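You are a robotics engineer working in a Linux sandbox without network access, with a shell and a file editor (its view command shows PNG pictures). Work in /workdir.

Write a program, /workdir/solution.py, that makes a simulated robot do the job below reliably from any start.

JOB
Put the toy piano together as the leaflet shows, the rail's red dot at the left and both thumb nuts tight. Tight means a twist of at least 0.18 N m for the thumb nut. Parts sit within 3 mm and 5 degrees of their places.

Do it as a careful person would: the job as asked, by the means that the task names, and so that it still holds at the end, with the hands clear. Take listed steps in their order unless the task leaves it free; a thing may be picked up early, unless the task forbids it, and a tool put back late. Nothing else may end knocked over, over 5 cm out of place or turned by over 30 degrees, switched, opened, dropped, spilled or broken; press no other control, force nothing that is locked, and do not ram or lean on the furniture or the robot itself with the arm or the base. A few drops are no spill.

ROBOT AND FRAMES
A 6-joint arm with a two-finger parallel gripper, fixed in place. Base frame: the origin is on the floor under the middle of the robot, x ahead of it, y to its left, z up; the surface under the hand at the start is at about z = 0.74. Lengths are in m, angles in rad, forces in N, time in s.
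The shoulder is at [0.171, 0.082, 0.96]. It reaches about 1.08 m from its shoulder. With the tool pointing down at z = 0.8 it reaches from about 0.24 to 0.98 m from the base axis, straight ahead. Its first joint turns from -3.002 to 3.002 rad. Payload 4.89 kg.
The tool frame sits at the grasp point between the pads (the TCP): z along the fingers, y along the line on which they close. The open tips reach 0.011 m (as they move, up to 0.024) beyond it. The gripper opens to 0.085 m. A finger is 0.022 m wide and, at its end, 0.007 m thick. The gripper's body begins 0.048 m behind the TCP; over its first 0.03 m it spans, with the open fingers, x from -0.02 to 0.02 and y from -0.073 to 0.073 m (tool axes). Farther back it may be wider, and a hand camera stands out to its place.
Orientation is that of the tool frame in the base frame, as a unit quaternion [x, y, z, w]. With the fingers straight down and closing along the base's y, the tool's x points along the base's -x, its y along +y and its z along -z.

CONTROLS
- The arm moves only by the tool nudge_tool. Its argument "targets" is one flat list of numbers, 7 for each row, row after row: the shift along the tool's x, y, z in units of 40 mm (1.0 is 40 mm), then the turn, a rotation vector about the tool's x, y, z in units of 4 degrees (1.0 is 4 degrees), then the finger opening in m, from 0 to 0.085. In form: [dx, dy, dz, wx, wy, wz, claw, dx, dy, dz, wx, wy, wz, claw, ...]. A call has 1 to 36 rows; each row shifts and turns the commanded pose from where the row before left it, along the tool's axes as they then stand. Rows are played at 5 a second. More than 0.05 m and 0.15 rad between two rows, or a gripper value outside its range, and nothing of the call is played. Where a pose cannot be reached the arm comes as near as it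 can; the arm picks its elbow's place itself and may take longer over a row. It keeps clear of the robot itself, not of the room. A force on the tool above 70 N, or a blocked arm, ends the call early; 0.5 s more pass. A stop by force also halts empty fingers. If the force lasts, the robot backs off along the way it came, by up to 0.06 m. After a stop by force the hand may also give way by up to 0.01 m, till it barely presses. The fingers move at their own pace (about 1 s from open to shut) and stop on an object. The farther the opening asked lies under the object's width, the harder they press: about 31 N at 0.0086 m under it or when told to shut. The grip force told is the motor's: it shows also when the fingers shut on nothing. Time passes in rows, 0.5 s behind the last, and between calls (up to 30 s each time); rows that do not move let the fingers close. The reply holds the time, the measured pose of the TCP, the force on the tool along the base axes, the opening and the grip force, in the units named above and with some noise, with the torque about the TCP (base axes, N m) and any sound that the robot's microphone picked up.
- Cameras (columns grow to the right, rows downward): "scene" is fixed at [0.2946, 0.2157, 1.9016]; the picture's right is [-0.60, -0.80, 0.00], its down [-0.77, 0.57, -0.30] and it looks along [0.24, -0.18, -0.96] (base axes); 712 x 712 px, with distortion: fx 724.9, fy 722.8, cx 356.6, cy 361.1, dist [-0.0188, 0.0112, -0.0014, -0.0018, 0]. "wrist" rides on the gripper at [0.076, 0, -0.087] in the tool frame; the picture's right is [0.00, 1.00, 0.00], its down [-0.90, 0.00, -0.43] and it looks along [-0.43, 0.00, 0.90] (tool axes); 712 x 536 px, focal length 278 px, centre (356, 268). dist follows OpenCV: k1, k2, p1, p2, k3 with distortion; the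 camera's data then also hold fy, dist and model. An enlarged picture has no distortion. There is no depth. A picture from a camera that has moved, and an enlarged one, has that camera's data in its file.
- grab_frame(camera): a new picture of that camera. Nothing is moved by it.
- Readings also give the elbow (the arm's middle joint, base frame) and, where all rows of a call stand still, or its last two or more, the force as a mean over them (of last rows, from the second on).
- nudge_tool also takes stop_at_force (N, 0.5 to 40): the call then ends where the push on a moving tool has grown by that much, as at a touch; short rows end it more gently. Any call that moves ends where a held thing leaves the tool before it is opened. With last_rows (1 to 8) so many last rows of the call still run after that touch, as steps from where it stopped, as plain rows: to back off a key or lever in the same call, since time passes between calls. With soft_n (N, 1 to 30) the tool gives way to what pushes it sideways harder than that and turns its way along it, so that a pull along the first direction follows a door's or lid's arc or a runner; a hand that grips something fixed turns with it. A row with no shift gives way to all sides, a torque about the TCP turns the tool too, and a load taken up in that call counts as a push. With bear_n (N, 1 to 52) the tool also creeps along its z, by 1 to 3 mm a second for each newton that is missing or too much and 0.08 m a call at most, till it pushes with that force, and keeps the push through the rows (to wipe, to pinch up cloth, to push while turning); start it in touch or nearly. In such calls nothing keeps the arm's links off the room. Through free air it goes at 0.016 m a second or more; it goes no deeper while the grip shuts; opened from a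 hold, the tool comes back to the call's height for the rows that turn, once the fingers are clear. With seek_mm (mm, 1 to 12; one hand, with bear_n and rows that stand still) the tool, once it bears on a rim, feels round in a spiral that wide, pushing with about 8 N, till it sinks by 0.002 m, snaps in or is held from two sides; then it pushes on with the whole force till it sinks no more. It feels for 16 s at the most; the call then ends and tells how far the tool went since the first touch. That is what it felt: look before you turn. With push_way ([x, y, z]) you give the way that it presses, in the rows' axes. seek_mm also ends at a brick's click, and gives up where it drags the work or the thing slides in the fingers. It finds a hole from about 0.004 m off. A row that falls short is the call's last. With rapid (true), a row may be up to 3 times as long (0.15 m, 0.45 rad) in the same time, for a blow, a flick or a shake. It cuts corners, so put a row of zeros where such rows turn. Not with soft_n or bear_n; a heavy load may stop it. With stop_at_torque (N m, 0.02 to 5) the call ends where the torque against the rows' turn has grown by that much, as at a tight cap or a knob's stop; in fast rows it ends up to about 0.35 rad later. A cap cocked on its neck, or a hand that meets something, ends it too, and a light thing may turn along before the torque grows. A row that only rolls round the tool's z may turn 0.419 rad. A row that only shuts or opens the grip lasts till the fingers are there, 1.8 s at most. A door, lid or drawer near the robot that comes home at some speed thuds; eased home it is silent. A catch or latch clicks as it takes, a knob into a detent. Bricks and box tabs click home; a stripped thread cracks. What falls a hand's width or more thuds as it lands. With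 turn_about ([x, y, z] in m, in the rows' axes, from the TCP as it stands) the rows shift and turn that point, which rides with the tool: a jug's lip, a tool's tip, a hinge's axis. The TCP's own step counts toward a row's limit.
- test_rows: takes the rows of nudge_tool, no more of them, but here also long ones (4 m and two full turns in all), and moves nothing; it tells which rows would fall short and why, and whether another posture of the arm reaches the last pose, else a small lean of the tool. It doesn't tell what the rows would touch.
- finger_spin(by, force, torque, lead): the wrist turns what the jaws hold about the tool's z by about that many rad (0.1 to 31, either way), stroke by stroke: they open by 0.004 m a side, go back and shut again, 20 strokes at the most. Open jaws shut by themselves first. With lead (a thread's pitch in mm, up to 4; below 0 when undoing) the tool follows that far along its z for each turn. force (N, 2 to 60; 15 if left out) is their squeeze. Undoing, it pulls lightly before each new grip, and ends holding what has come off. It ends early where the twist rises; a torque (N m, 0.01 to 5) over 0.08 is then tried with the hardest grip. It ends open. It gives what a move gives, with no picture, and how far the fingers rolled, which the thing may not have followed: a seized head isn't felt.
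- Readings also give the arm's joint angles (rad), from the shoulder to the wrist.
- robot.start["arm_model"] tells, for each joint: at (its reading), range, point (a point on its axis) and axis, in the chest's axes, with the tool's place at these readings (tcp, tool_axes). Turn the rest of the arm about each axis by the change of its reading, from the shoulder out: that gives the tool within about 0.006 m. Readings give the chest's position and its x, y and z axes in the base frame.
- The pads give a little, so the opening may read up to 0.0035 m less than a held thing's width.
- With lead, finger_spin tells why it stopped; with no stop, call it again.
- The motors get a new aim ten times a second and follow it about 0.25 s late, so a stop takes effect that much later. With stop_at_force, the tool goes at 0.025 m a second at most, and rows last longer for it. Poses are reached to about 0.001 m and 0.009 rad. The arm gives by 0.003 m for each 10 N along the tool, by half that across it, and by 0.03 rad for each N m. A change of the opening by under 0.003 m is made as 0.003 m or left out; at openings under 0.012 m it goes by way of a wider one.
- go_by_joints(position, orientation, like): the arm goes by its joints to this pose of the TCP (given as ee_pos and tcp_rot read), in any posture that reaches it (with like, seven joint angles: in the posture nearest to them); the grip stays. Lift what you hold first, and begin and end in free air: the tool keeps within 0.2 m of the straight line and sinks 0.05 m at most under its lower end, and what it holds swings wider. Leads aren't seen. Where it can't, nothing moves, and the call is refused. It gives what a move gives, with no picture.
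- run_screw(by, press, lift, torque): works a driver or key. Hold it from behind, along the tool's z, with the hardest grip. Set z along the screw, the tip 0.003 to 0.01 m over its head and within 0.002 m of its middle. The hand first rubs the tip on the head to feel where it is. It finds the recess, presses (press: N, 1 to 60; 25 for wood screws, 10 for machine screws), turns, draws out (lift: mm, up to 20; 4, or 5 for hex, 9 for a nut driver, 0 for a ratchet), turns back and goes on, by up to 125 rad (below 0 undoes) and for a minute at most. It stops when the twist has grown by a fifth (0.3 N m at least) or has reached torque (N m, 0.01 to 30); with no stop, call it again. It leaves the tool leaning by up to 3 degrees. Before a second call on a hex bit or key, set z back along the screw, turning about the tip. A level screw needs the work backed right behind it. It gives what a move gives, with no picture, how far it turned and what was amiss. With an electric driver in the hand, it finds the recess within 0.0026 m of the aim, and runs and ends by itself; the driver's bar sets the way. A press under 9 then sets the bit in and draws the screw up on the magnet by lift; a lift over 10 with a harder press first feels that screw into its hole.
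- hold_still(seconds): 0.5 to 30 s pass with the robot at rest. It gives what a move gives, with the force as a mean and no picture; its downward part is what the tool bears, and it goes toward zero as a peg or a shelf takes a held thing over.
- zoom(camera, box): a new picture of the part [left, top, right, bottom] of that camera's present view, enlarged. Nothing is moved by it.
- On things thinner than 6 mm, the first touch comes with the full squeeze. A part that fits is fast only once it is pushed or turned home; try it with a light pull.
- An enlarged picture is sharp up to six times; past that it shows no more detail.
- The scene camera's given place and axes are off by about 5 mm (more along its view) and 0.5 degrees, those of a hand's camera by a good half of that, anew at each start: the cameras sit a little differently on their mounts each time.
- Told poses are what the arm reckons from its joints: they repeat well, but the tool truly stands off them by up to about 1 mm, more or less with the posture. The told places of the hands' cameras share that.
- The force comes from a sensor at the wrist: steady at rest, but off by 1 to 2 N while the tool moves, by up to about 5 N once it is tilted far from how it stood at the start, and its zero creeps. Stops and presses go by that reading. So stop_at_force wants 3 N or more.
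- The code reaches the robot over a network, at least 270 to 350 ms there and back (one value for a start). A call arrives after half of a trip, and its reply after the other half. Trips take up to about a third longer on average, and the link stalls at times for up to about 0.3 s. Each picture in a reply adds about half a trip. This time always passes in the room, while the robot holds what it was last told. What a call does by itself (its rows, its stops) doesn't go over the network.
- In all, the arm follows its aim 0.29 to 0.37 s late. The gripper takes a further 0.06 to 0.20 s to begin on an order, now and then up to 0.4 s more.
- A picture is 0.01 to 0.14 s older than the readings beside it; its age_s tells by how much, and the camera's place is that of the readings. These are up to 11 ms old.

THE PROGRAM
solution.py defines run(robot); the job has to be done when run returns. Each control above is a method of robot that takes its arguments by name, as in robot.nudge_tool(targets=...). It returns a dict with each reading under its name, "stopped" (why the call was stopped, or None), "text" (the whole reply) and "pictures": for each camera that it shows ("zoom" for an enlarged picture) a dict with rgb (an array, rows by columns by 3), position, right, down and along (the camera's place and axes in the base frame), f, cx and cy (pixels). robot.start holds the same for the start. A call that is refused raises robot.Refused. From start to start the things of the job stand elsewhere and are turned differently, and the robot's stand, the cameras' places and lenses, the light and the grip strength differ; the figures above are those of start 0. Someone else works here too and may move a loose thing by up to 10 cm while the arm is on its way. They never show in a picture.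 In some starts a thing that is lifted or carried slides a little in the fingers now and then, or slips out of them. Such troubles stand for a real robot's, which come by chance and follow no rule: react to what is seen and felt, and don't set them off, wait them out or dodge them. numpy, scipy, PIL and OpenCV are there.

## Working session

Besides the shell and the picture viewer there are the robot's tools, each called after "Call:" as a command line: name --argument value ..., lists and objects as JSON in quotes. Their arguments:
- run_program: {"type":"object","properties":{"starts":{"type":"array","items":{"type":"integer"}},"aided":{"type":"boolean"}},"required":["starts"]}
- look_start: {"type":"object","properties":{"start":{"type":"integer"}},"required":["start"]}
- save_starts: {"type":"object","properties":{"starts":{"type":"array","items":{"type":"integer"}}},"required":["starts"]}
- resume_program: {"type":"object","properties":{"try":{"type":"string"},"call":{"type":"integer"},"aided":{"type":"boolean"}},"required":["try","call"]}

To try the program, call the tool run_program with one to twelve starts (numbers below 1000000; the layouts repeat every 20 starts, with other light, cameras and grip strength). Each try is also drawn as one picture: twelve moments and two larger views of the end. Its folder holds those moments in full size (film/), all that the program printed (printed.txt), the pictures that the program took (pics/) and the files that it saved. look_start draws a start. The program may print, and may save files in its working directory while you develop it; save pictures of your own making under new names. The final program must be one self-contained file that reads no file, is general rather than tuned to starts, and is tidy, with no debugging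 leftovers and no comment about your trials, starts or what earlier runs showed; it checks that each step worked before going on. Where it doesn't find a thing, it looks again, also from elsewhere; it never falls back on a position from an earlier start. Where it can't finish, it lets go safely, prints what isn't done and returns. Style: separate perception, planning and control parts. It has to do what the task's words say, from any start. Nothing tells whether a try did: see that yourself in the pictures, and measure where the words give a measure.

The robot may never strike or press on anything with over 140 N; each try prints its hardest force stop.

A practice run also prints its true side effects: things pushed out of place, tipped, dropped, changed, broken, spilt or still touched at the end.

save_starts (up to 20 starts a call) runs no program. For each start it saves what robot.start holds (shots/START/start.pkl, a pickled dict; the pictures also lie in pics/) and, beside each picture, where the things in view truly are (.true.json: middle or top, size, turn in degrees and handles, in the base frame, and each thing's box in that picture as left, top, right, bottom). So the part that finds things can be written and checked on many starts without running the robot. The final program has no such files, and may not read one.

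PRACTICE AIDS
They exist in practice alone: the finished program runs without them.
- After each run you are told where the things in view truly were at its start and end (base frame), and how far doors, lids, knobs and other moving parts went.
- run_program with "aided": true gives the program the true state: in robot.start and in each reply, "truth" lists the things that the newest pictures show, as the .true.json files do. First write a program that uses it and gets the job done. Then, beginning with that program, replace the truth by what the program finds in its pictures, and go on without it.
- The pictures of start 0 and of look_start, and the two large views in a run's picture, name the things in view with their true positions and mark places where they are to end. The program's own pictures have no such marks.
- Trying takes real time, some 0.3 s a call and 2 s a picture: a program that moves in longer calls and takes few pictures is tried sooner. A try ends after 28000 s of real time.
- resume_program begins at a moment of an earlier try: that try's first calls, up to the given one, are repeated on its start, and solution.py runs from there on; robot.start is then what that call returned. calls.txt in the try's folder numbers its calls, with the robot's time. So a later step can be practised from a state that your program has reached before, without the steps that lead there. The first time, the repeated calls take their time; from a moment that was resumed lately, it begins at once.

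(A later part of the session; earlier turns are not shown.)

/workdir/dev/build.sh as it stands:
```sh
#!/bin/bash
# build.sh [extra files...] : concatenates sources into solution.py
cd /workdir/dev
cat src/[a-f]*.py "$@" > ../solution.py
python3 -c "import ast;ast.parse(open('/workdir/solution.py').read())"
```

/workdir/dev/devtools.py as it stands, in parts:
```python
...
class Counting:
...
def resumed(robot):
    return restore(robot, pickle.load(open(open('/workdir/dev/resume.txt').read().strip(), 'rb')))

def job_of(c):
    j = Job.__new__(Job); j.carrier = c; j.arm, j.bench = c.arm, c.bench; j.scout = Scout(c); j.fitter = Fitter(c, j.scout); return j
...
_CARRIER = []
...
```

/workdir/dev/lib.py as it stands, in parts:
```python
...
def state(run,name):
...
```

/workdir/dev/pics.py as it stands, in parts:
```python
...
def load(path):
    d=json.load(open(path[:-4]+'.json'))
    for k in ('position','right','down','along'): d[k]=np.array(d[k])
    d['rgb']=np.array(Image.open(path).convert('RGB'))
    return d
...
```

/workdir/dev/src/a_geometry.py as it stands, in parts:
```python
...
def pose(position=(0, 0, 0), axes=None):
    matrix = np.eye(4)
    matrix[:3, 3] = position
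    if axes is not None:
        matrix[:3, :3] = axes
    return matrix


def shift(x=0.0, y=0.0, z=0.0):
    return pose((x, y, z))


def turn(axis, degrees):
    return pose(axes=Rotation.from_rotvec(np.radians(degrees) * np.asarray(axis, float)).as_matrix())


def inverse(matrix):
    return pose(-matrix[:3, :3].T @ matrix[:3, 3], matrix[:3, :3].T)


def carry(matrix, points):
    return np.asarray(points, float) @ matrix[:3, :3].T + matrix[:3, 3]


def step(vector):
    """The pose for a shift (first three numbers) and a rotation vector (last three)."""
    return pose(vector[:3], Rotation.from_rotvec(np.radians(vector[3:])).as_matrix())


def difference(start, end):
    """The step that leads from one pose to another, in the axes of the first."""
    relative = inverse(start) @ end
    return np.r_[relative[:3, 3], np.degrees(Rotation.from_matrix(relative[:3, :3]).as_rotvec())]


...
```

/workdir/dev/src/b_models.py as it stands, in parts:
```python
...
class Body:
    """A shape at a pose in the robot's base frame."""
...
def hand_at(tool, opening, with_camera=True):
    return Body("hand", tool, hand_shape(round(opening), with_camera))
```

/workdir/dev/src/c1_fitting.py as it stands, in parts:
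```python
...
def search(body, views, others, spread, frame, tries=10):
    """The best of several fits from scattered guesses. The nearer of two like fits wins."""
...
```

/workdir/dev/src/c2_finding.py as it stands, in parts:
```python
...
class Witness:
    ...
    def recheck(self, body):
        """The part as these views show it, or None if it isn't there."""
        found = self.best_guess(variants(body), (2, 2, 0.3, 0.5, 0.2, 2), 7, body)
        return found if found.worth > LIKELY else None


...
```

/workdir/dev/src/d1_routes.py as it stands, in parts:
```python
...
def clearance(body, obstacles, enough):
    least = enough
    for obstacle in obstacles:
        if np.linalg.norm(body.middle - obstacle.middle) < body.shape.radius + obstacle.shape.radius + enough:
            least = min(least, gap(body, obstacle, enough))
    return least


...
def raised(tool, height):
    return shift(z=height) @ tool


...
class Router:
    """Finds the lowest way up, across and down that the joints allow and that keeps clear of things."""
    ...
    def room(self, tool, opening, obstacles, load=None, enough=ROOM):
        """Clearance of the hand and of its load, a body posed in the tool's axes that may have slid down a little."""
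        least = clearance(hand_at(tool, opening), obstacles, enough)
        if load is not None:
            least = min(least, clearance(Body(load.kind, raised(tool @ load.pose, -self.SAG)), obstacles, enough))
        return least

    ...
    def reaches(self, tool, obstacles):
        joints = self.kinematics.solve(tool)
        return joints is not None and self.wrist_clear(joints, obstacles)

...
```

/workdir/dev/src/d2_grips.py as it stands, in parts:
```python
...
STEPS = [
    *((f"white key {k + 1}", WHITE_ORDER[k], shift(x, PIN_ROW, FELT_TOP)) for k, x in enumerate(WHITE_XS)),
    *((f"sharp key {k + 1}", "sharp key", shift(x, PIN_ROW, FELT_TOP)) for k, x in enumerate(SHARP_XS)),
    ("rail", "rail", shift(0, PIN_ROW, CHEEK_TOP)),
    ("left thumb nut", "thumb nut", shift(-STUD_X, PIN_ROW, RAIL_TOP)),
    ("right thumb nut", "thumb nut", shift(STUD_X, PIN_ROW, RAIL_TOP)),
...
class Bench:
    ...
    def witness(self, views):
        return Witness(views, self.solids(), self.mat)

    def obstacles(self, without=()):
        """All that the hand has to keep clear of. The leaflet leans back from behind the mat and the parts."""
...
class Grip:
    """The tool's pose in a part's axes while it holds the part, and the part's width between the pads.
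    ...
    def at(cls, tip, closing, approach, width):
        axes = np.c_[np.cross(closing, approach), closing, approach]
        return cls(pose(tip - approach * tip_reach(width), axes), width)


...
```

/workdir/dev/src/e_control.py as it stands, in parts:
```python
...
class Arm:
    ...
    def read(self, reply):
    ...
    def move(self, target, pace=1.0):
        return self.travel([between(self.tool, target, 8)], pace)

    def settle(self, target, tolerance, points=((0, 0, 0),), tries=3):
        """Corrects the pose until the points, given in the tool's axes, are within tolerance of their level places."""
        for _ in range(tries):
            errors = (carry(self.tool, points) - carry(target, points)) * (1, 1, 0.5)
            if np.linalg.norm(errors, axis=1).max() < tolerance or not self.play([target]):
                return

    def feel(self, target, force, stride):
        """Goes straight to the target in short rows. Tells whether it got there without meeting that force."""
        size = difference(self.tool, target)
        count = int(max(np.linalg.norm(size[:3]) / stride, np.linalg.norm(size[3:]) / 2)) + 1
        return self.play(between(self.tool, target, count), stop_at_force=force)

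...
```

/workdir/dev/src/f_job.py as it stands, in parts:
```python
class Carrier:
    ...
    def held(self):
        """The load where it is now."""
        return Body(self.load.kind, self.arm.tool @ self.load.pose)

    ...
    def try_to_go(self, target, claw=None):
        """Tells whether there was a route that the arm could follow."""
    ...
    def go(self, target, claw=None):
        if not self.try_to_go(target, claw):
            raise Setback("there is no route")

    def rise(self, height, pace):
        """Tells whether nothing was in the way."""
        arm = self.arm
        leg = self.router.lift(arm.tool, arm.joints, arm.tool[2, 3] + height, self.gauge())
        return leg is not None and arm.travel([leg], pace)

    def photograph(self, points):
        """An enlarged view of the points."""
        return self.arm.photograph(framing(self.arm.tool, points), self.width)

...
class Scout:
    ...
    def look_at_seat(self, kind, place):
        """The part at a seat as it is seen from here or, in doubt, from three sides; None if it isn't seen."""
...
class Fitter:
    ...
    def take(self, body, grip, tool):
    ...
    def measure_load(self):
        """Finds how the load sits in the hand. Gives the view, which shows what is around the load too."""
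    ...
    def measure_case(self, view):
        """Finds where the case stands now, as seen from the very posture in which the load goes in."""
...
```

View /tmp/s.png

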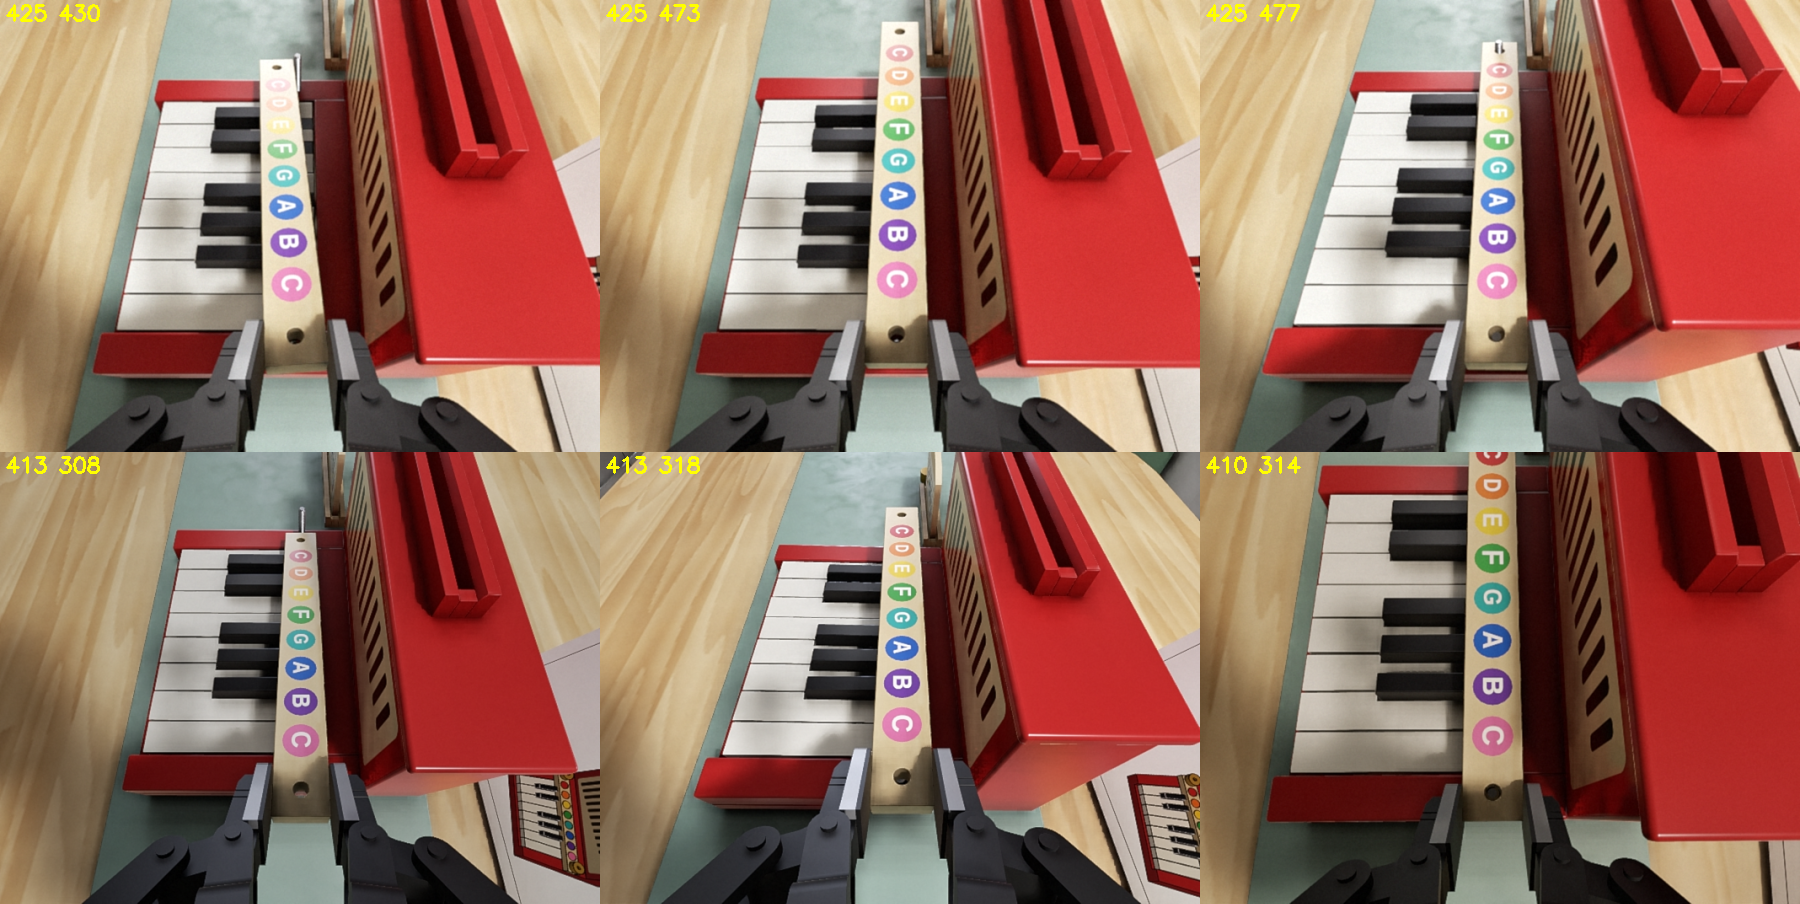

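```bash
cd /workdir/dev; cat > /tmp/r1.py <<'E'
exec(open('/workdir/dev/lib.py').read())
def note(*a): pass
b=state('032_start428','13'); router=Router(b.kin)
seat=b.seat('rail',STEPS[13][2]); obs=b.obstacles()
from scipy.spatial import ConvexHull
def patch(x,z,lean):
    a=np.radians(lean); ap=np.array([-np.sin(a),-np.cos(a)]); sd=np.array([np.cos(a),-np.sin(a)])
    out=[]
    for lo,hi in ((0,18.75),(18.75,37.5)):
        P=np.array([np.array([x,z])+s*sd-d*ap for s,d in ((-11,lo),(11,lo),(11,hi),(-11,hi))],np.float32)
        R=np.array([(-118.9,0),(118.9,0),(118.9,13.8),(-118.9,13.8)],np.float32)
        ar,poly=cv2.intersectConvexConvex(P,R)
        if ar>0.5: out+=list(poly.reshape(-1,2))
    out=np.array(out); c=out.mean(0)
    return np.linalg.norm(out-c,axis=1).mean(),c[0],len(out)
for lean in (38,45,50,55,58,62):
  for x in (110,107,104,101,98,95,92):
    z=1.5+11*np.sin(np.radians(lean))
    g=Grip.at(np.array([x,0,z]),Y,carry(turn(Y,lean),-Z),25.8)
    tool=seat.pose@g.tool
    rooms=[router.room(raised(tool,h),25.8+w,obs,enough=12) for h,w in ((18,5),(18,0),(24,0),(30,0),(41,0),(54,0))]
    flat=Body('table',shift(z=9)); tab=clearance(hand_at(g.tool,25.8+18),[flat],20); 
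    body=hand_at(g.tool,26); low=[np.min(carry(body.pose,s.corners)[:,2]) for s in body.shape.solids]
    r,c,n=patch(x,z,lean)
    if min(rooms)>0.3: print(lean,x,'rooms',np.round(rooms,1),'r %.1f lever %.0f n %d ratio %.3f'%(r,c,n,r/c),'low',np.round(sorted(low)[:6],1))
E
python3 /tmp/r1.py; cat x9.py resume.sh
```

```text
38 110 rooms [5.1 5.6 5.6 5.6 1.7 7.9] r 8.8 lever 115 n 4 ratio 0.077 low [ 1.5  1.5  8.5  8.5 26.  26. ]
45 110 rooms [8.  8.5 8.4 8.1 5.3 7. ] r 7.9 lever 115 n 4 ratio 0.069 low [ 1.5  1.5  8.2  8.2 22.2 22.2]
45 107 rooms [6.  6.6 6.6 6.6 3.3 7. ] r 8.2 lever 114 n 4 ratio 0.072 low [ 1.5  1.5  8.2  8.2 22.2 22.2]
45 104 rooms [4.  4.6 4.6 4.6 0.9 6.5] r 9.0 lever 112 n 4 ratio 0.080 low [ 1.5  1.5  8.2  8.2 22.2 22.2]
50 110 rooms [10.4 10.1 10.1  8.7  7.4  8.7] r 7.5 lever 115 n 4 ratio 0.065 low [ 1.5  1.5  8.   8.  19.2 19.2]
50 107 rooms [8.5 8.7 8.7 8.1 5.5 5.9] r 7.9 lever 114 n 4 ratio 0.069 low [ 1.5  1.5  8.   8.  19.2 19.2]
50 104 rooms [6.5 6.5 6.5 6.5 3.5 5.9] r 8.7 lever 112 n 4 ratio 0.078 low [ 1.5  1.5  8.   8.  19.2 19.2]
50 101 rooms [4.6 4.6 4.6 4.6 1.2 5.8] r 9.9 lever 111 n 4 ratio 0.089 low [ 1.5  1.5  8.   8.  19.2 19.2]
55 110 rooms [10.5 10.1 10.1 10.   9.8  8.7] r 7.2 lever 115 n 4 ratio 0.062 low [ 1.5  1.5  7.7  7.7 16.2 16.2]
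55 107 rooms [10.5 10.1 10.1  9.4  8.1  8.7] r 7.7 lever 114 n 4 ratio 0.068 low [ 1.5  1.5  7.7  7.7 16.2 16.2]
55 104 rooms [9.1 9.1 9.1 8.1 5.8 5.8] r 8.6 lever 112 n 4 ratio 0.076 low [ 1.5  1.5  7.7  7.7 16.2 16.2]
55 101 rooms [7.1 7.4 7.4 7.4 4.1 5.1] r 9.7 lever 111 n 4 ratio 0.087 low [ 1.5  1.5  7.7  7.7 16.2 16.2]
55 98 rooms [5.1 5.2 5.2 5.2 2.4 4.6] r 10.2 lever 111 n 5 ratio 0.092 low [ 1.5  1.5  7.7  7.7 16.2 16.2]
55 95 rooms [2.7 3.3 3.3 3.3 1.2 2.3] r 8.9 lever 111 n 7 ratio 0.080 low [ 1.5  1.5  7.7  7.7 16.2 16.2]
58 110 rooms [10.5 10.1 10.1 10.4 10.7  8.7] r 7.1 lever 115 n 4 ratio 0.061 low [ 1.5  1.5  7.5  7.5 14.3 14.3]
58 107 rooms [10.5 10.1 10.1 10.1  9.3  8.7] r 7.6 lever 114 n 4 ratio 0.067 low [ 1.5  1.5  7.5  7.5 14.3 14.3]
58 104 rooms [10.5 10.1 10.1  8.5  7.5  7.5] r 8.5 lever 112 n 4 ratio 0.076 low [ 1.5  1.5  7.5  7.5 14.3 14.3]
58 101 rooms [8.5 9.  8.9 8.1 5.1 5.1] r 9.6 lever 111 n 4 ratio 0.087 low [ 1.5  1.5  7.5  7.5 14.3 14.3]
58 98 rooms [6.1 6.6 6.6 6.6 3.8 4.4] r 10.1 lever 111 n 5 ratio 0.091 low [ 1.5  1.5  7.5  7.5 14.3 14.3]
58 95 rooms [3.7 4.2 4.2 4.2 3.  2.9] r 8.2 lever 112 n 8 ratio 0.073 low [ 1.5  1.5  7.5  7.5 14.3 14.3]
58 92 rooms [1.7 1.8 1.9 1.9 1.5 0.5] r 9.0 lever 108 n 7 ratio 0.083 low [ 1.5  1.5  7.5  7.5 14.3 14.3]
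62 110 rooms [10.5 10.1 10.1 10.1 12.   8.7] r 7.0 lever 115 n 4 ratio 0.061 low [ 1.5  1.5  7.2  7.2 11.3 11.7]
62 107 rooms [10.5 10.1 10.1 10.1 10.3  8.7] r 7.6 lever 114 n 4 ratio 0.067 low [ 1.5  1.5  7.2  7.2 11.3 11.7]
62 104 rooms [10.5 10.1 10.1 10.1  9.3  8.7] r 8.5 lever 112 n 4 ratio 0.076 low [ 1.5  1.5  7.2  7.2 11.3 11.7]
62 101 rooms [10.  10.1 10.1  9.6  6.7  6.7] r 9.6 lever 111 n 4 ratio 0.087 low [ 1.5  1.5  7.2  7.2 11.3 11.7]
62 98 rooms [7.5 8.1 8.1 8.1 5.4 5.1] r 7.8 lever 114 n 8 ratio 0.068 low [ 1.5  1.5  7.2  7.2 11.3 11.7]
62 95 rooms [5.5 5.6 5.6 5.6 4.7 2.8] r 8.3 lever 112 n 8 ratio 0.074 low [ 1.5  1.5  7.2  7.2 11.3 11.7]
62 92 rooms [3.5 4.1 4.1 4.1 3.3 1.3] r 8.7 lever 110 n 8 ratio 0.079 low [ 1.5  1.5  7.2  7.2 11.3 11.7]

def run(robot):
    robot = Counting(robot); c = resumed(robot); _CARRIER.append(c); job = job_of(c)
    exec(open('/workdir/dev/resume_code.txt').read(), globals(), dict(job=job, c=c, bench=job.bench))
#!/bin/bash
# resume.sh TRY shot_CALL|state_N
f=/workdir/runs/$1/$2.pkl; echo $f > /workdir/dev/resume.txt; python3 -c "import pickle;print('$1 call',pickle.load(open('$f','rb'))['calls'])"
```

```bash
cd /workdir/dev; cat > resume_code.txt <<'E'
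fitter, arm = job.fitter, c.arm
rail = [b for b in bench.loose if b.kind == 'rail'][0]
cur = min((1, -1), key=lambda side: np.linalg.norm(carry(rail.pose, (side * 110, 0, 0)) - arm.tool[:3, 3]))
for x, lean, shut, low in ((107, 45, 16.8, 1.5), (107, 45, 0, 1.5), (98, 55, 0, 1.2), (102, 45, 0, 1.2), (95, 58, 0, 1.2), (92, 60, 0, 1.2), (104, 35, 0, 1.2)):
    side = cur
    z = low + 11 * np.sin(np.radians(lean))
    grip = Grip.at(np.array([side * x, 0, z]), side * Y, carry(turn(Y, side * lean), -Z), 25.8)
    bench.loose.remove(rail)
    tool = rail.pose @ grip.tool
    arm.grip(44)
    arm.move(tool @ shift(z=-45), 0.6)
    rail = bench.witness([c.photograph(rail.corners)]).recheck(rail)
    tool = rail.pose @ grip.tool
    fitter.take(rail, grip, tool) if False else None
    arm.move(tool @ shift(z=-15), 0.6); arm.settle(tool @ shift(z=-15), 0.9); arm.feel(tool, 8, 5); arm.settle(tool, 0.6)
    off = difference(tool, arm.tool) * (1, 0, 1, 0, 1, 0)
    arm.grip(shut)
    note('GRIP', x, lean, shut, off, 'force', robot.last['finger_force'], arm.opening)
    c.load, c.width = Body('rail', inverse(grip.tool @ step(off))), 25.8
    arm.move(raised(arm.tool, 35), 0.3)
    for wait in (0, 5, 5):
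        if wait: arm.read(robot.hold_still(seconds=wait))
        try: fitter.measure_load()
        except Setback as s: note('lost', s)
        note('    far/near heights', carry(c.held.pose, [(-side * 118, 0, 0), (side * 118, 0, 0)])[:, 2] - rail.pose[2, 3], robot.last['time'] if 'time' in robot.last else 0)
    spot = rail.pose @ inverse(c.load.pose)
    arm.move(raised(spot, 6), 0.3); arm.feel(raised(spot, 0), 4, 1)
    arm.grip(44); c.load = c.width = None
    arm.move(arm.tool @ shift(z=-45), 0.5)
    rail = bench.witness([c.photograph(rail.corners)]).recheck(rail); bench.loose.append(rail)
E
./build.sh devtools.py x9.py; ./resume.sh 032_start428 shot_438
```

```text
032_start428 call 438
```

Call:
resume_program --try "032_start428" --call 438

```text
start 428: the program crashed; ended at 970 s after 0 calls; force stops 0; side effects: none; picture: runs/033_start428/film.png
truly, at the start (base frame, m): toy piano case middle [0.463, -0.561, 0.819], turned -135.0 degrees; right-notched piano key middle [0.332, -0.466, 0.75], turned 40.0 degrees; twin-notched piano key middle [0.52, -0.406, 0.757], turned -138.0 degrees; left-notched piano key middle [0.643, -0.283, 0.757], turned 36.0 degrees; right-notched piano key middle [0.655, -0.4, 0.757], turned 134.0 degrees; twin-notched piano key middle [0.187, -0.745, 0.757], turned -133.0 degrees; twin-notched piano key middle [0.609, -0.323, 0.757], turned -137.0 degrees; left-notched piano key middle [0.3, -0.628, 0.757], turned 37.0 degrees; plain piano key middle [0.226, -0.707, 0.757], turned -137.0 degrees; sharp piano key middle [0.729, -0.317, 0.763], turned -49.0 degrees; sharp piano key middle [0.704, -0.228, 0.763], turned -136.0 degrees; sharp piano key middle [0.781, -0.2, 0.745], turned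 68.0 degrees; sharp piano key middle [0.158, -0.832, 0.763], turned 170.0 degrees; sharp piano key middle [0.068, -0.758, 0.762], turned 28.0 degrees; key rail middle [0.26, -0.866, 0.756], turned -127.0 degrees; music rest middle [0.668, -0.427, 0.787], turned -135.0 degrees
truly, at the end (base frame, m): toy piano case middle [0.463, -0.561, 0.819], turned -135.0 degrees; right-notched piano key middle [0.496, -0.478, 0.773], turned -135.0 degrees; twin-notched piano key middle [0.48, -0.495, 0.773], turned -135.0 degrees; left-notched piano key middle [0.396, -0.578, 0.773], turned -135.0 degrees; right-notched piano key middle [0.446, -0.528, 0.773], turned -135.0 degrees; twin-notched piano key middle [0.413, -0.561, 0.773], turned -135.0 degrees; twin-notched piano key middle [0.429, -0.545, 0.773], turned -135.0 degrees; left-notched piano key middle [0.462, -0.512, 0.773], turned -135.0 degrees; plain piano key middle [0.38, -0.595, 0.773], turned -135.0 degrees; sharp piano key middle [0.503, -0.502, 0.779], turned -135.0 degrees; sharp piano key middle [0.487, -0.519, 0.779], turned -135.0 degrees; sharp piano key middle [0.42, -0.585, 0.779], turned -135.0 degrees; sharp piano key middle [0.453, -0.552, 0.779], turned -135.0 degrees; sharp piano key middle [0.437, -0.568, 0.779], turned -135.0 degrees; key rail middle [0.243, -0.498, 0.747], turned -127.0 degrees; music rest middle [0.668, -0.427, 0.787], turned -135.0 degrees
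Traceback (most recent call last):
  File "solution.py", line 2432, in run
    exec(open('/workdir/dev/resume_code.txt').read(), globals(), dict(job=job, c=c, bench=job.bench))
    ~~~~^^^^^^^^^^^^^^^^^^^^^^^^^^^^^^^^^^^^^^^^^^^^^^^^^^^^^^^^^^^^^^^^^^^^^^^^^^^^^^^^^^^^^^^^^^^^^
  File "<string>", line 3, in <module>
  File "<string>", line 3, in <lambda>
NameError: name 'rail' is not defined
```

```bash
cd /workdir/dev; cat > x9.py <<'E'

def run(robot):
    robot = Counting(robot); c = resumed(robot); _CARRIER.append(c); job = job_of(c)
    exec(open('/workdir/dev/resume_code.txt').read(), dict(globals(), job=job, c=c, bench=job.bench, robot=robot))
E
./build.sh devtools.py x9.py
```

```text
(no output)
```

Call:
resume_program --try "032_start428" --call 438

```text
start 428: the program ran to its end; ended at 1216 s after 122 calls; force stops 0; side effects: none; picture: runs/034_start428/film.png
truly, at the start (base frame, m): toy piano case middle [0.463, -0.561, 0.819], turned -135.0 degrees; right-notched piano key middle [0.332, -0.466, 0.75], turned 40.0 degrees; twin-notched piano key middle [0.52, -0.406, 0.757], turned -138.0 degrees; left-notched piano key middle [0.643, -0.283, 0.757], turned 36.0 degrees; right-notched piano key middle [0.655, -0.4, 0.757], turned 134.0 degrees; twin-notched piano key middle [0.187, -0.745, 0.757], turned -133.0 degrees; twin-notched piano key middle [0.609, -0.323, 0.757], turned -137.0 degrees; left-notched piano key middle [0.3, -0.628, 0.757], turned 37.0 degrees; plain piano key middle [0.226, -0.707, 0.757], turned -137.0 degrees; sharp piano key middle [0.729, -0.317, 0.763], turned -49.0 degrees; sharp piano key middle [0.704, -0.228, 0.763], turned -136.0 degrees; sharp piano key middle [0.781, -0.2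, 0.745], turned 68.0 degrees; sharp piano key middle [0.158, -0.832, 0.763], turned 170.0 degrees; sharp piano key middle [0.068, -0.758, 0.762], turned 28.0 degrees; key rail middle [0.26, -0.866, 0.756], turned -127.0 degrees; music rest middle [0.668, -0.427, 0.787], turned -135.0 degrees
truly, at the end (base frame, m): toy piano case middle [0.463, -0.561, 0.819], turned -135.0 degrees; right-notched piano key middle [0.496, -0.478, 0.773], turned -135.0 degrees; twin-notched piano key middle [0.48, -0.495, 0.773], turned -135.0 degrees; left-notched piano key middle [0.396, -0.578, 0.773], turned -135.0 degrees; right-notched piano key middle [0.446, -0.528, 0.773], turned -135.0 degrees; twin-notched piano key middle [0.413, -0.561, 0.773], turned -135.0 degrees; twin-notched piano key middle [0.429, -0.545, 0.773], turned -135.0 degrees; left-notched piano key middle [0.462, -0.512, 0.773], turned -135.0 degrees; plain piano key middle [0.38, -0.595, 0.773], turned -135.0 degrees; sharp piano key middle [0.503, -0.502, 0.779], turned -135.0 degrees; sharp piano key middle [0.487, -0.519, 0.779], turned -135.0 degrees; sharp piano key middle [0.42, -0.585, 0.779], turned -135.0 degrees; sharp piano key middle [0.453, -0.552, 0.779], turned -135.0 degrees; sharp piano key middle [0.437, -0.568, 0.779], turned -135.0 degrees; key rail middle [0.243, -0.499, 0.747], turned -127.0 degrees; music rest middle [0.668, -0.427, 0.787], turned -135.0 degrees
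```

```bash
cd /workdir/runs; cat $(ls -d 0* | tail -1)/notes.txt | cut -c1-170
```

```text
444 GRIP 107 45 16.80 [-0.35 -0.00 -0.14 0.00 -0.02 0.00] force 15.90 25.90
446   held 0.82 [0.5 -0.0 -0.9 -0.1 -9.1 -0.2] [1.3 1.2 -0.3]
446     far/near heights [0.3 38.0] 0
448   held 0.81 [-0.01 -0.00 -0.02 -0.02 -0.04 0.01] [1.4 1.4 -0.2]
448     far/near heights [0.3 38.0] 0
450   held 0.81 [0.00 -0.00 -0.02 0.00 -0.01 0.00] [1.4 1.5 -0.1]
450     far/near heights [0.3 38.0] 0
461 GRIP 107 45 0 [-0.7 -0.0 0.1 0.0 0.0 0.0] force 19.70 25.90
463   held 0.82 [0.1 0.0 -0.1 0.2 -8.5 0.1] [1.1 1.4 0.0]
463     far/near heights [-0.0 37.4] 0
465   held 0.82 [0.02 -0.01 -0.00 -0.03 -0.06 0.01] [1.1 1.3 -0.1]
465     far/near heights [-0.1 37.4] 0
467   held 0.82 [-0.01 -0.01 -0.01 -0.00 -0.01 -0.00] [1.1 1.3 0.2]
467     far/near heights [-0.0 37.4] 0
478 GRIP 98 55 0 [0.6 0.0 0.2 0.0 -0.0 -0.0] force 20.30 25.90
480   held 0.84 [0.42 0.00 0.08 -0.11 -0.04 0.04] [1.5 1.9 0.0]
480     far/near heights [33.0 34.8] 0
482   held 0.85 [0.15 -0.00 0.00 -0.01 -0.15 0.01] [1.6 1.9 0.0]
482     far/near heights [32.5 34.9] 0
484   held 0.85 [0.04 -0.00 -0.03 -0.00 -0.12 -0.00] [1.6 2.0 -0.3]
484     far/near heights [32.1 35.0] 0
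495 GRIP 102 45 0 [-0.09 0.00 0.10 0.00 0.15 -0.00] force 19.90 25.90
497   held 0.87 [-0.05 0.01 -0.00 -0.18 -0.09 0.09] [1.2 2.0 -0.6]
497     far/near heights [33.1 35.0] 0
499   held 0.88 [-0.01 0.00 -0.01 -0.02 -0.02 0.01] [1.2 2.0 -0.5]
499     far/near heights [33.0 35.0] 0
501   held 0.88 [-0.02 0.00 -0.01 0.00 -0.03 0.00] [0.8 1.6 -0.4]
501     far/near heights [32.8 35.0] 0
512 GRIP 95 58 0 [0.22 -0.00 -0.20 -0.00 -0.05 -0.00] force 20.20 25.90
514   held 0.83 [0.15 -0.01 0.01 0.03 0.15 -0.01] [1.5 2.1 -0.1]
514     far/near heights [35.1 34.8] 0
516   held 0.83 [0.04 -0.00 -0.01 0.00 -0.09 -0.00] [1.6 2.2 0.0]
516     far/near heights [34.8 34.9] 0
518   held 0.83 [0.02 -0.00 -0.01 -0.00 -0.08 0.00] [1.7 2.2 -0.5]
518     far/near heights [34.5 34.9] 0
529 GRIP 92 60 0 [0.13 0.00 0.31 -0.00 -0.08 0.00] force 19.80 25.90
531   held 0.81 [0.24 -0.01 0.09 0.08 -0.01 -0.03] [1.8 2.2 -0.4]
531     far/near heights [33.3 35.2] 0
533   held 0.80 [0.07 -0.00 0.04 0.01 -0.07 -0.00] [1.7 2.2 -0.2]
533     far/near heights [33.1 35.3] 0
535   held 0.81 [0.02 0.00 0.02 -0.00 -0.05 -0.00] [1.8 2.1 -0.1]
535     far/near heights [32.9 35.3] 0
549 GRIP 104 35 0 [0.06 -0.00 0.26 -0.00 0.06 -0.00] force 19.90 25.90
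551   held 0.86 [0.27 0.00 0.11 -0.05 -0.12 0.04] [1.1 1.6 -0.4]
551     far/near heights [33.7 35.8] 0
553   held 0.88 [0.12 -0.00 0.09 -0.01 -0.10 0.01] [0.9 1.4 -0.4]
553     far/near heights [33.3 35.8] 0
555   held 0.88 [0.01 -0.00 0.05 0.00 -0.04 0.00] [1.0 1.3 -0.4]
555     far/near heights [33.1 35.8] 0
```

```bash
cd /workdir/dev; python3 - <<'E'
s=open('resume_code.txt').read()
a=s.index('for x, lean, shut, low in'); b=s.index('\n',a)
s=s[:a]+'for x, lean, shut, low in [(x, lean, shut, 1.5) for shut in (16.8, 21.5) for x, lean in ((102, 45), (101, 50), (99, 52), (98, 55), (101, 55), (95, 58), (104, 45))]:'+s[b:]
s=s.replace('(0, 5, 5)','(0, 5)').replace("    fitter.take(rail, grip, tool) if False else None\n","")
open('resume_code.txt','w').write(s)
E
```

```text
(no output)
```

Call:
resume_program --try "032_start428" --call 438

```text
start 428: the program ran to its end; ended at 1395 s after 217 calls; force stops 0; side effects: none; picture: runs/035_start428/film.png
truly, at the start (base frame, m): toy piano case middle [0.463, -0.561, 0.819], turned -135.0 degrees; right-notched piano key middle [0.332, -0.466, 0.75], turned 40.0 degrees; twin-notched piano key middle [0.52, -0.406, 0.757], turned -138.0 degrees; left-notched piano key middle [0.643, -0.283, 0.757], turned 36.0 degrees; right-notched piano key middle [0.655, -0.4, 0.757], turned 134.0 degrees; twin-notched piano key middle [0.187, -0.745, 0.757], turned -133.0 degrees; twin-notched piano key middle [0.609, -0.323, 0.757], turned -137.0 degrees; left-notched piano key middle [0.3, -0.628, 0.757], turned 37.0 degrees; plain piano key middle [0.226, -0.707, 0.757], turned -137.0 degrees; sharp piano key middle [0.729, -0.317, 0.763], turned -49.0 degrees; sharp piano key middle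 [0.704, -0.228, 0.763], turned -136.0 degrees; sharp piano key middle [0.781, -0.2, 0.745], turned 68.0 degrees; sharp piano key middle [0.158, -0.832, 0.763], turned 170.0 degrees; sharp piano key middle [0.068, -0.758, 0.762], turned 28.0 degrees; key rail middle [0.26, -0.866, 0.756], turned -127.0 degrees; music rest middle [0.668, -0.427, 0.787], turned -135.0 degrees
truly, at the end (base frame, m): toy piano case middle [0.463, -0.561, 0.819], turned -135.0 degrees; right-notched piano key middle [0.496, -0.478, 0.773], turned -135.0 degrees; twin-notched piano key middle [0.48, -0.495, 0.773], turned -135.0 degrees; left-notched piano key middle [0.396, -0.578, 0.773], turned -135.0 degrees; right-notched piano key middle [0.446, -0.528, 0.773], turned -135.0 degrees; twin-notched piano key middle [0.413, -0.561, 0.773], turned -135.0 degrees; twin-notched piano key middle [0.429, -0.545, 0.773], turned -135.0 degrees; left-notched piano key middle [0.462, -0.512, 0.773], turned -135.0 degrees; plain piano key middle [0.38, -0.595, 0.773], turned -135.0 degrees; sharp piano key middle [0.503, -0.502, 0.779], turned -135.0 degrees; sharp piano key middle [0.487, -0.519, 0.779], turned -135.0 degrees; sharp piano key middle [0.42, -0.585, 0.779], turned -135.0 degrees; sharp piano key middle [0.453, -0.552, 0.779], turned -135.0 degrees; sharp piano key middle [0.437, -0.568, 0.779], turned -135.0 degrees; key rail middle [0.243, -0.498, 0.747], turned -127.0 degrees; music rest middle [0.668, -0.427, 0.787], turned -135.0 degrees
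```

```bash
cd /workdir/runs; grep -v held $(ls -d 0* | tail -1)/notes.txt | cut -c1-170 | sed 's/far.near heights//' | awk '/GRIP/{printf "\n"} {printf "%s ", $0}'
```

```text
444 GRIP 102 45 16.80 [-0.21 -0.00 -0.09 0.00 0.26 -0.00] force 16.50 25.90 446      [0.2 37.9] 0 448      [0.1 37.8] 0 
459 GRIP 101 50 16.80 [-0.25 0.00 0.23 -0.00 -0.07 -0.00] force 17.50 25.90 461      [-0.1 37.8] 0 463      [-0.0 37.9] 0 
475 GRIP 99 52 16.80 [-0.18 -0.00 0.27 0.00 -0.23 0.00] force 17.80 25.90 477      [0.1 38.9] 0 479      [0.1 38.8] 0 
490 GRIP 98 55 16.80 [0.20 -0.00 0.49 0.00 0.04 0.00] force 18.10 25.90 492      [0.1 38.8] 0 494      [0.1 38.8] 0 
508 GRIP 101 55 16.80 [-0.03 0.00 0.37 -0.00 0.06 -0.00] force 17.70 25.90 510      [16.2 36.9] 0 512      [15.9 36.9] 0 
526 GRIP 95 58 16.80 [-0.27 0.00 0.21 -0.00 0.27 0.00] force 17.70 25.90 528      [-0.3 38.9] 0 530      [-0.4 38.9] 0 
541 GRIP 104 45 16.80 [0.29 -0.00 -0.15 0.00 0.02 0.00] force 17.70 25.90 543      [-0.4 36.8] 0 545      [-0.4 36.8] 0 
556 GRIP 102 45 21.50 [0.48 0.00 -0.14 0.00 0.04 -0.00] force 19.70 25.90 558      [-0.2 36.7] 0 560      [-0.3 36.7] 0 
571 GRIP 101 50 21.50 [-0.29 0.00 0.48 -0.00 -0.21 0.00] force 18.40 25.90 573      [34.6 36.0] 0 575      [34.2 36.0] 0 
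586 GRIP 99 52 21.50 [0.05 -0.00 -0.05 -0.00 -0.03 -0.00] force 19.70 25.90 588      [-0.4 38.0] 0 590      [-0.4 38.0] 0 
601 GRIP 98 55 21.50 [-0.33 0.00 0.22 0.00 0.01 0.00] force 19.10 25.90 603      [-0.7 37.8] 0 605      [-0.6 37.8] 0 
616 GRIP 101 55 21.50 [-0.46 -0.00 -0.10 -0.00 -0.04 -0.00] force 18.70 25.90 618      [-0.3 37.4] 0 620      [-0.4 37.3] 0 
631 GRIP 95 58 21.50 [-0.17 -0.00 0.13 -0.00 0.12 0.00] force 19.70 25.90 633      [30.7 35.5] 0 635      [29.9 35.5] 0 
646 GRIP 104 45 21.50 [0.01 0.00 -0.08 0.00 -0.18 -0.00] force 19.10 25.90 648      [-0.6 36.6] 0 650      [-0.6 36.6] 0 
```

```bash
cd /workdir/runs; cat > /tmp/g2.py <<'E'
import glob,re,sys,numpy as np
def blocks(d):
    T=open(d+'/texts.txt').read()
    b=re.split(r'(?m)^(\d+) time:',T); return {int(b[k]):b[k+1] for k in range(1,len(b),2)}
for d in ('034_start428','035_start428'):
    B=blocks(d)
    for l in open(d+'/notes.txt'):
        if 'GRIP' in l:
            c=int(l.split()[0]); print(' '.join(l.split()[:5]),[ (float(B[k].split()[0]),float(re.search('finger_force: (.*)',B[k]).group(1))) for k in range(c-1,c+7) if k in B])
for d in sorted(glob.glob('032_*')):
    B=blocks(d); f=np.array([float(re.search('finger_force: (.*)',t).group(1)) for t in B.values()])
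    print(d,np.percentile(f[f>8],[5,25,50,75,95,100]).round(1))
E
python3 /tmp/g2.py; grep -A14 "^444 time" 035_start428/texts.txt
```

```text
444 GRIP 107 45 16.80 [(975.9, 0.1), (977.5, 15.9), (979.4, 15.3), (989.2, 16.3), (996.0, 16.6)]
461 GRIP 107 45 0 [(1012.8, 0.1), (1014.4, 19.7), (1016.3, 19.5), (1026.0, 19.7), (1032.8, 19.8)]
478 GRIP 98 55 0 [(1049.1, 0.0), (1050.7, 20.3), (1052.7, 20.2), (1059.5, 19.9), (1066.2, 20.0)]
495 GRIP 102 45 0 [(1082.8, 0.0), (1085.0, 19.9), (1087.0, 19.6), (1093.8, 19.9), (1100.6, 19.8)]
512 GRIP 95 58 0 [(1117.5, 0.0), (1119.3, 20.2), (1121.3, 20.6), (1128.1, 20.2), (1134.9, 19.3)]
529 GRIP 92 60 0 [(1151.2, 0.0), (1153.0, 19.8), (1154.9, 19.3), (1161.7, 20.0), (1168.6, 19.3)]
549 GRIP 104 35 0 [(1189.5, 0.0), (1191.1, 19.9), (1193.0, 19.6), (1199.7, 19.7), (1206.6, 20.2)]
444 GRIP 102 45 16.80 [(976.5, 0.0), (978.3, 16.5), (980.3, 16.7), (990.3, 16.9), (993.4, 17.3), (995.7, 16.7)]
459 GRIP 101 50 16.80 [(1006.7, 0.0), (1008.2, 17.5), (1010.3, 17.6), (1020.3, 17.7), (1023.5, 17.6), (1025.9, 17.8)]
475 GRIP 99 52 16.80 [(1038.6, 0.1), (1040.2, 17.8), (1042.2, 17.7), (1052.0, 17.6), (1055.1, 17.9), (1057.3, 18.0)]
490 GRIP 98 55 16.80 [(1068.6, 0.1), (1070.4, 18.1), (1072.3, 18.2), (1081.9, 18.1), (1084.9, 18.1), (1087.3, 18.0)]
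508 GRIP 101 55 16.80 [(1102.1, 0.0), (1103.9, 17.7), (1105.9, 17.6), (1115.6, 17.7), (1118.5, 17.8), (1120.9, 17.8)]
526 GRIP 95 58 16.80 [(1135.3, 0.1), (1137.1, 17.7), (1139.0, 17.6), (1148.7, 18.0), (1151.8, 18.1), (1154.2, 17.7)]
541 GRIP 104 45 16.80 [(1166.0, 0.1), (1167.6, 17.7), (1169.6, 18.0), (1179.3, 17.7), (1182.6, 17.7), (1184.9, 17.7)]
556 GRIP 102 45 21.50 [(1196.0, 0.1), (1198.2, 19.7), (1200.2, 19.4), (1209.9, 19.5), (1212.9, 19.1), (1215.4, 19.7)]
571 GRIP 101 50 21.50 [(1226.5, 0.1), (1228.9, 18.4), (1230.9, 19.4), (1237.6, 19.1), (1240.6, 19.6), (1242.8, 19.4)]
586 GRIP 99 52 21.50 [(1253.6, 0.0), (1255.8, 19.7), (1257.8, 19.0), (1266.8, 19.5), (1269.9, 19.6), (1272.1, 19.0)]
601 GRIP 98 55 21.50 [(1283.3, 0.1), (1285.7, 19.1), (1287.7, 19.4), (1297.2, 20.3), (1300.3, 19.2), (1302.7, 19.3)]
616 GRIP 101 55 21.50 [(1314.0, 0.1), (1316.3, 18.7), (1318.2, 19.5), (1327.8, 19.3), (1330.9, 19.7), (1333.1, 19.6)]
631 GRIP 95 58 21.50 [(1344.2, 0.1), (1346.3, 19.7), (1348.3, 20.1), (1355.0, 19.1), (1357.7, 19.5), (1360.1, 19.7)]
646 GRIP 104 45 21.50 [(1371.4, 0.0), (1373.8, 19.1), (1375.8, 19.0), (1385.3, 19.2), (1388.4, 19.5), (1390.8, 19.7)]
032_start410 [17.8 30.2 30.6 32.  36.5 37.8]
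032_start411 [17.4 29.4 30.2 31.2 36.3 37.1]
032_start412 [18.7 22.9 23.4 27.2 28.5 28.9]
032_start413 [17.  17.8 18.2 19.3 20.7 21.4]
032_start414 [17.5 30.2 30.6 34.2 37.4 37.9]
032_start415 [18.  22.3 23.8 25.2 27.5 28.1]
032_start416 [17.4 35.  35.6 38.7 43.2 43.8]
032_start417 [18.  30.9 31.2 32.8 38.  39. ]
032_start418 [17.7 25.3 25.9 27.8 31.4 31.8]
032_start419 [17.9 25.3 25.8 27.  31.4 31.9]
032_start425 [15.1 15.9 17.2 17.9 19.1 20. ]
032_start428 [14.9 16.1 17.1 17.7 18.2 18.5]
444 time: 978.3
ee_pos: [0.1717, -0.5934, 0.7673]
tcp_rot: [0.827, 0.414, 0.34, -0.173]
force: [1.4, 1.6, 0.6]
mean force: [1.23, 1.43, 0.72]
torque: [-0.26, 0.14, -0.01]
grip_width: 0.0259
finger_force: 16.5
joint angles: [-1.742, 0.871, 0.0, 1.321, 1.466, 1.25, 0.349]
elbow: [0.0118, -0.3221, 1.234]
joints allow a turn about the tool's z of: [2.618, -3.316]
chest position: [0.0, 0.0, 0.9598]
chest axes: [[1.0, 0.0, 0.0], [0.0, 1.0, 0.0], [0.0, 0.0, 1.0]]
445 time: 980.3
ee_pos: [0.1716, -0.5935, 0.8023]
```

```bash
cd /workdir/dev; cat > /tmp/r2.py <<'E'
exec(open('/workdir/dev/lib.py').read())
def note(*a): pass
b=state('032_start428','13'); router=Router(b.kin)
seat=b.seat('rail',STEPS[13][2]); obs=b.obstacles()
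for ztip in (2,5,8):
  for th in (8,10,12,14,16,18,20,22):
    g=Grip.at(np.array([0,0,ztip]),Y,-Z,25.8)
    rooms=[router.room(seat.pose@shift(z=h)@turn(X,th)@g.tool,25.8+w,obs,enough=12) for h,w in ((18,4),(20,4),(22,4),(22,0),(24,0),(26,0),(30,0),(36,0),(41,0),(54,0))]
    print(ztip,th,np.round(rooms,1))
E
python3 /tmp/r2.py; cd ../runs; grep -E "mean force" 034_start428/texts.txt | head -30 | tr '\n' ' '
```

```text
2 8 [-7.4 -7.6 -7.2 -7.3 -6.6 -6.  -4.8 -2.9 -0.3  7.6]
2 10 [-6.6 -6.2 -5.7 -4.5 -4.  -3.4 -2.3 -0.7  1.4  8.9]
2 12 [-3.8 -3.4 -3.  -1.8 -1.3 -0.8  0.1  1.6  3.3 10.6]
2 14 [-1.  -0.6 -0.3  0.8  1.3  1.6  2.4  3.2  5.2 12. ]
2 16 [ 1.8  2.   2.4  3.3  3.9  4.   4.7  5.4  7.2 12. ]
2 18 [ 3.   4.6  4.6  5.9  5.9  6.4  7.   7.6  8.3 12. ]
2 20 [ 2.4  4.   5.5  5.8  7.5  8.5  8.9  9.8 10.  12. ]
2 22 [ 2.   3.2  5.   5.4  6.7  8.4 11.4 11.7 12.  12. ]
5 8 [-7.3 -7.7 -7.2 -6.  -5.3 -4.7 -3.5 -1.2  1.7 10.6]
5 10 [-5.4 -4.9 -4.5 -3.2 -2.7 -2.1 -1.   1.2  3.6 11.5]
5 12 [-2.6 -2.2 -1.8 -0.5  0.   0.5  1.5  3.   5.5 12. ]
5 14 [ 0.2  0.6  0.8  2.2  2.3  3.1  3.9  4.4  6.6 12. ]
5 16 [ 2.8  3.3  3.4  4.8  4.8  5.   5.5  6.6  8.  12. ]
5 18 [ 5.4  5.5  5.9  6.8  7.4  7.4  7.9  8.5 10.1 12. ]
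5 20 [ 4.5  6.4  7.7  8.   9.5 10.  10.4 10.8 12.  12. ]
5 22 [ 4.1  5.5  7.2  7.6  8.9 10.7 12.  12.  12.  12. ]
8 8 [-7.1 -6.5 -6.  -4.6 -4.  -3.4 -2.2  0.9  3.8 11.9]
8 10 [-4.2 -3.7 -3.3 -1.9 -1.3 -0.8  0.3  2.4  4.9 12. ]
8 12 [-1.4 -1.  -0.5  0.8  1.3  1.7  2.4  4.5  6.1 12. ]
8 14 [ 1.5  1.6  2.1  3.   3.9  3.9  4.7  6.6  8.2 12. ]
8 16 [ 4.2  4.2  4.7  5.6  5.8  6.3  7.   8.  10.3 12. ]
8 18 [ 6.5  6.9  6.9  8.3  8.3  8.8  8.9  9.7 11.3 12. ]
8 20 [ 6.9  8.2  9.6 10.4 11.  11.  11.4 11.8 12.  12. ]
8 22 [ 5.9  7.8  9.   9.4 11.2 12.  12.  12.  12.  12. ]
mean force: [1.37, 1.75, 0.5] mean force: [1.23, 1.45, 0.43] mean force: [1.3, 1.45, -0.25] mean force: [1.35, 1.46, -0.22] mean force: [1.09, 2.15, 1.49] mean force: [1.47, 2.32, 0.51] mean force: [1.44, 1.35, 0.73] mean force: [1.04, 1.27, 0.01] mean force: [1.02, 1.3, 0.04] mean force: [1.33, 1.91, 1.64] mean force: [1.31, 2.39, 0.57] mean force: [1.39, 1.82, 0.57] mean force: [1.57, 1.89, -0.08] mean force: [1.55, 1.89, -0.09] mean force: [1.35, 2.03, 0.68] mean force: [1.59, 2.09, 0.57] mean force: [1.6, 1.48, 0.7] mean force: [1.13, 1.79, -0.64] mean force: [1.09, 1.8, -0.6] mean force: [1.08, 2.2, 0.77] mean force: [1.14, 2.0, 0.37] mean force: [1.39, 2.12, 1.01] mean force: [1.59, 2.15, -0.11] mean force: [1.61, 2.18, -0.11] mean force: [1.57, 2.63, 0.61] mean force: [1.91, 2.41, 0.95] mean force: [1.85, 1.87, 1.07] mean force: [1.66, 2.28, -0.17] mean force: [1.65, 2.23, -0.19] mean force: [1.63, 2.41, 0.98] 
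```

```bash
cd /workdir/dev; cat > resume_code.txt <<'E'
fitter, arm = job.fitter, c.arm
rail = [b for b in bench.loose if b.kind == 'rail'][0]
TH, ZT, OFF = 15.5, 6.5, 0
place = STEPS[13][2]
bench.loose.remove(rail)
for side in (1, -1):
    grip = Grip.at(np.array([0, 0, ZT]), side * Y, -Z, 25.8)
    if c.router.reaches(bench.case.pose @ place @ shift(z=25) @ turn(X, TH) @ grip.tool, bench.obstacles()) and c.try_to_go(rail.pose @ grip.tool @ shift(z=-55), 44): break
rail = bench.witness([c.photograph(rail.corners)]).recheck(rail)
tool = rail.pose @ grip.tool
arm.move(tool @ shift(z=-15), 0.6); arm.settle(tool @ shift(z=-15), 0.9); arm.feel(tool, 8, 5); arm.settle(tool, 0.6)
off = difference(tool, arm.tool) * (1, 0, 1, 0, 1, 0)
arm.grip(0)
c.load, c.width = Body('rail', inverse(grip.tool @ step(off))), 25.8
c.rise(25, 0.3)
P = np.array([(-107, 0, 0), (107, 0, 0.)])
def over(h, dy=0): return bench.case.pose @ place @ shift(y=dy, z=h) @ turn(X, TH) @ inverse(c.load.pose)
def where(): return carry(inverse(bench.case.pose @ place) @ c.held.pose, P) - P
c.go(over(55))
arm.move(over(38), 0.4)
fitter.measure_case(fitter.measure_load())
arm.feel(over(29, 0.3), 6, 4); arm.settle(over(29, 0.3), 0.4, carry(c.load.pose, P), 6)
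note('start', where(), arm.force, arm.torque)
fitter.measure_load()
arm.feel(over(18, 0.6), 4, 1)
note('low', where(), arm.force, arm.torque)
fitter.measure_load()
note('verify', where(), difference(bench.case.pose @ place, c.held.pose))
arm.grip(25.8 + 4)
c.photograph(c.held.corners)
c.load = c.width = None
arm.move(arm.tool @ shift(z=-45), 0.4)
found = job.scout.look_at_seat('rail', place)
E
```

```text
(no output)
```

Call:
resume_program --try "032_start428" --call 438

```text
start 428: the program ran to its end; ended at 1005 s after 23 calls; force stops 0; side effects: none; picture: runs/036_start428/film.png
truly, at the start (base frame, m): toy piano case middle [0.463, -0.561, 0.819], turned -135.0 degrees; right-notched piano key middle [0.332, -0.466, 0.75], turned 40.0 degrees; twin-notched piano key middle [0.52, -0.406, 0.757], turned -138.0 degrees; left-notched piano key middle [0.643, -0.283, 0.757], turned 36.0 degrees; right-notched piano key middle [0.655, -0.4, 0.757], turned 134.0 degrees; twin-notched piano key middle [0.187, -0.745, 0.757], turned -133.0 degrees; twin-notched piano key middle [0.609, -0.323, 0.757], turned -137.0 degrees; left-notched piano key middle [0.3, -0.628, 0.757], turned 37.0 degrees; plain piano key middle [0.226, -0.707, 0.757], turned -137.0 degrees; sharp piano key middle [0.729, -0.317, 0.763], turned -49.0 degrees; sharp piano key middle [0.704, -0.228, 0.763], turned -136.0 degrees; sharp piano key middle [0.781, -0.2, 0.745], turned 68.0 degrees; sharp piano key middle [0.158, -0.832, 0.763], turned 170.0 degrees; sharp piano key middle [0.068, -0.758, 0.762], turned 28.0 degrees; key rail middle [0.26, -0.866, 0.756], turned -127.0 degrees; music rest middle [0.668, -0.427, 0.787], turned -135.0 degrees
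truly, at the end (base frame, m): toy piano case middle [0.463, -0.561, 0.819], turned -135.0 degrees; right-notched piano key middle [0.496, -0.478, 0.773], turned -135.0 degrees; twin-notched piano key middle [0.48, -0.495, 0.773], turned -135.0 degrees; left-notched piano key middle [0.396, -0.578, 0.773], turned -135.0 degrees; right-notched piano key middle [0.446, -0.528, 0.773], turned -135.0 degrees; twin-notched piano key middle [0.413, -0.561, 0.773], turned -135.0 degrees; twin-notched piano key middle [0.429, -0.545, 0.773], turned -135.0 degrees; left-notched piano key middle [0.462, -0.512, 0.773], turned -135.0 degrees; plain piano key middle [0.38, -0.595, 0.773], turned -135.0 degrees; sharp piano key middle [0.503, -0.502, 0.779], turned -135.0 degrees; sharp piano key middle [0.487, -0.519, 0.779], turned -135.0 degrees; sharp piano key middle [0.42, -0.585, 0.779], turned -135.0 degrees; sharp piano key middle [0.453, -0.552, 0.779], turned -135.0 degrees; sharp piano key middle [0.437, -0.568, 0.779], turned -135.0 degrees; key rail middle [0.472, -0.571, 0.79], turned -135.0 degrees; piano kit board middle [0.454, -0.553, 0.75], turned -135.0 degrees
```

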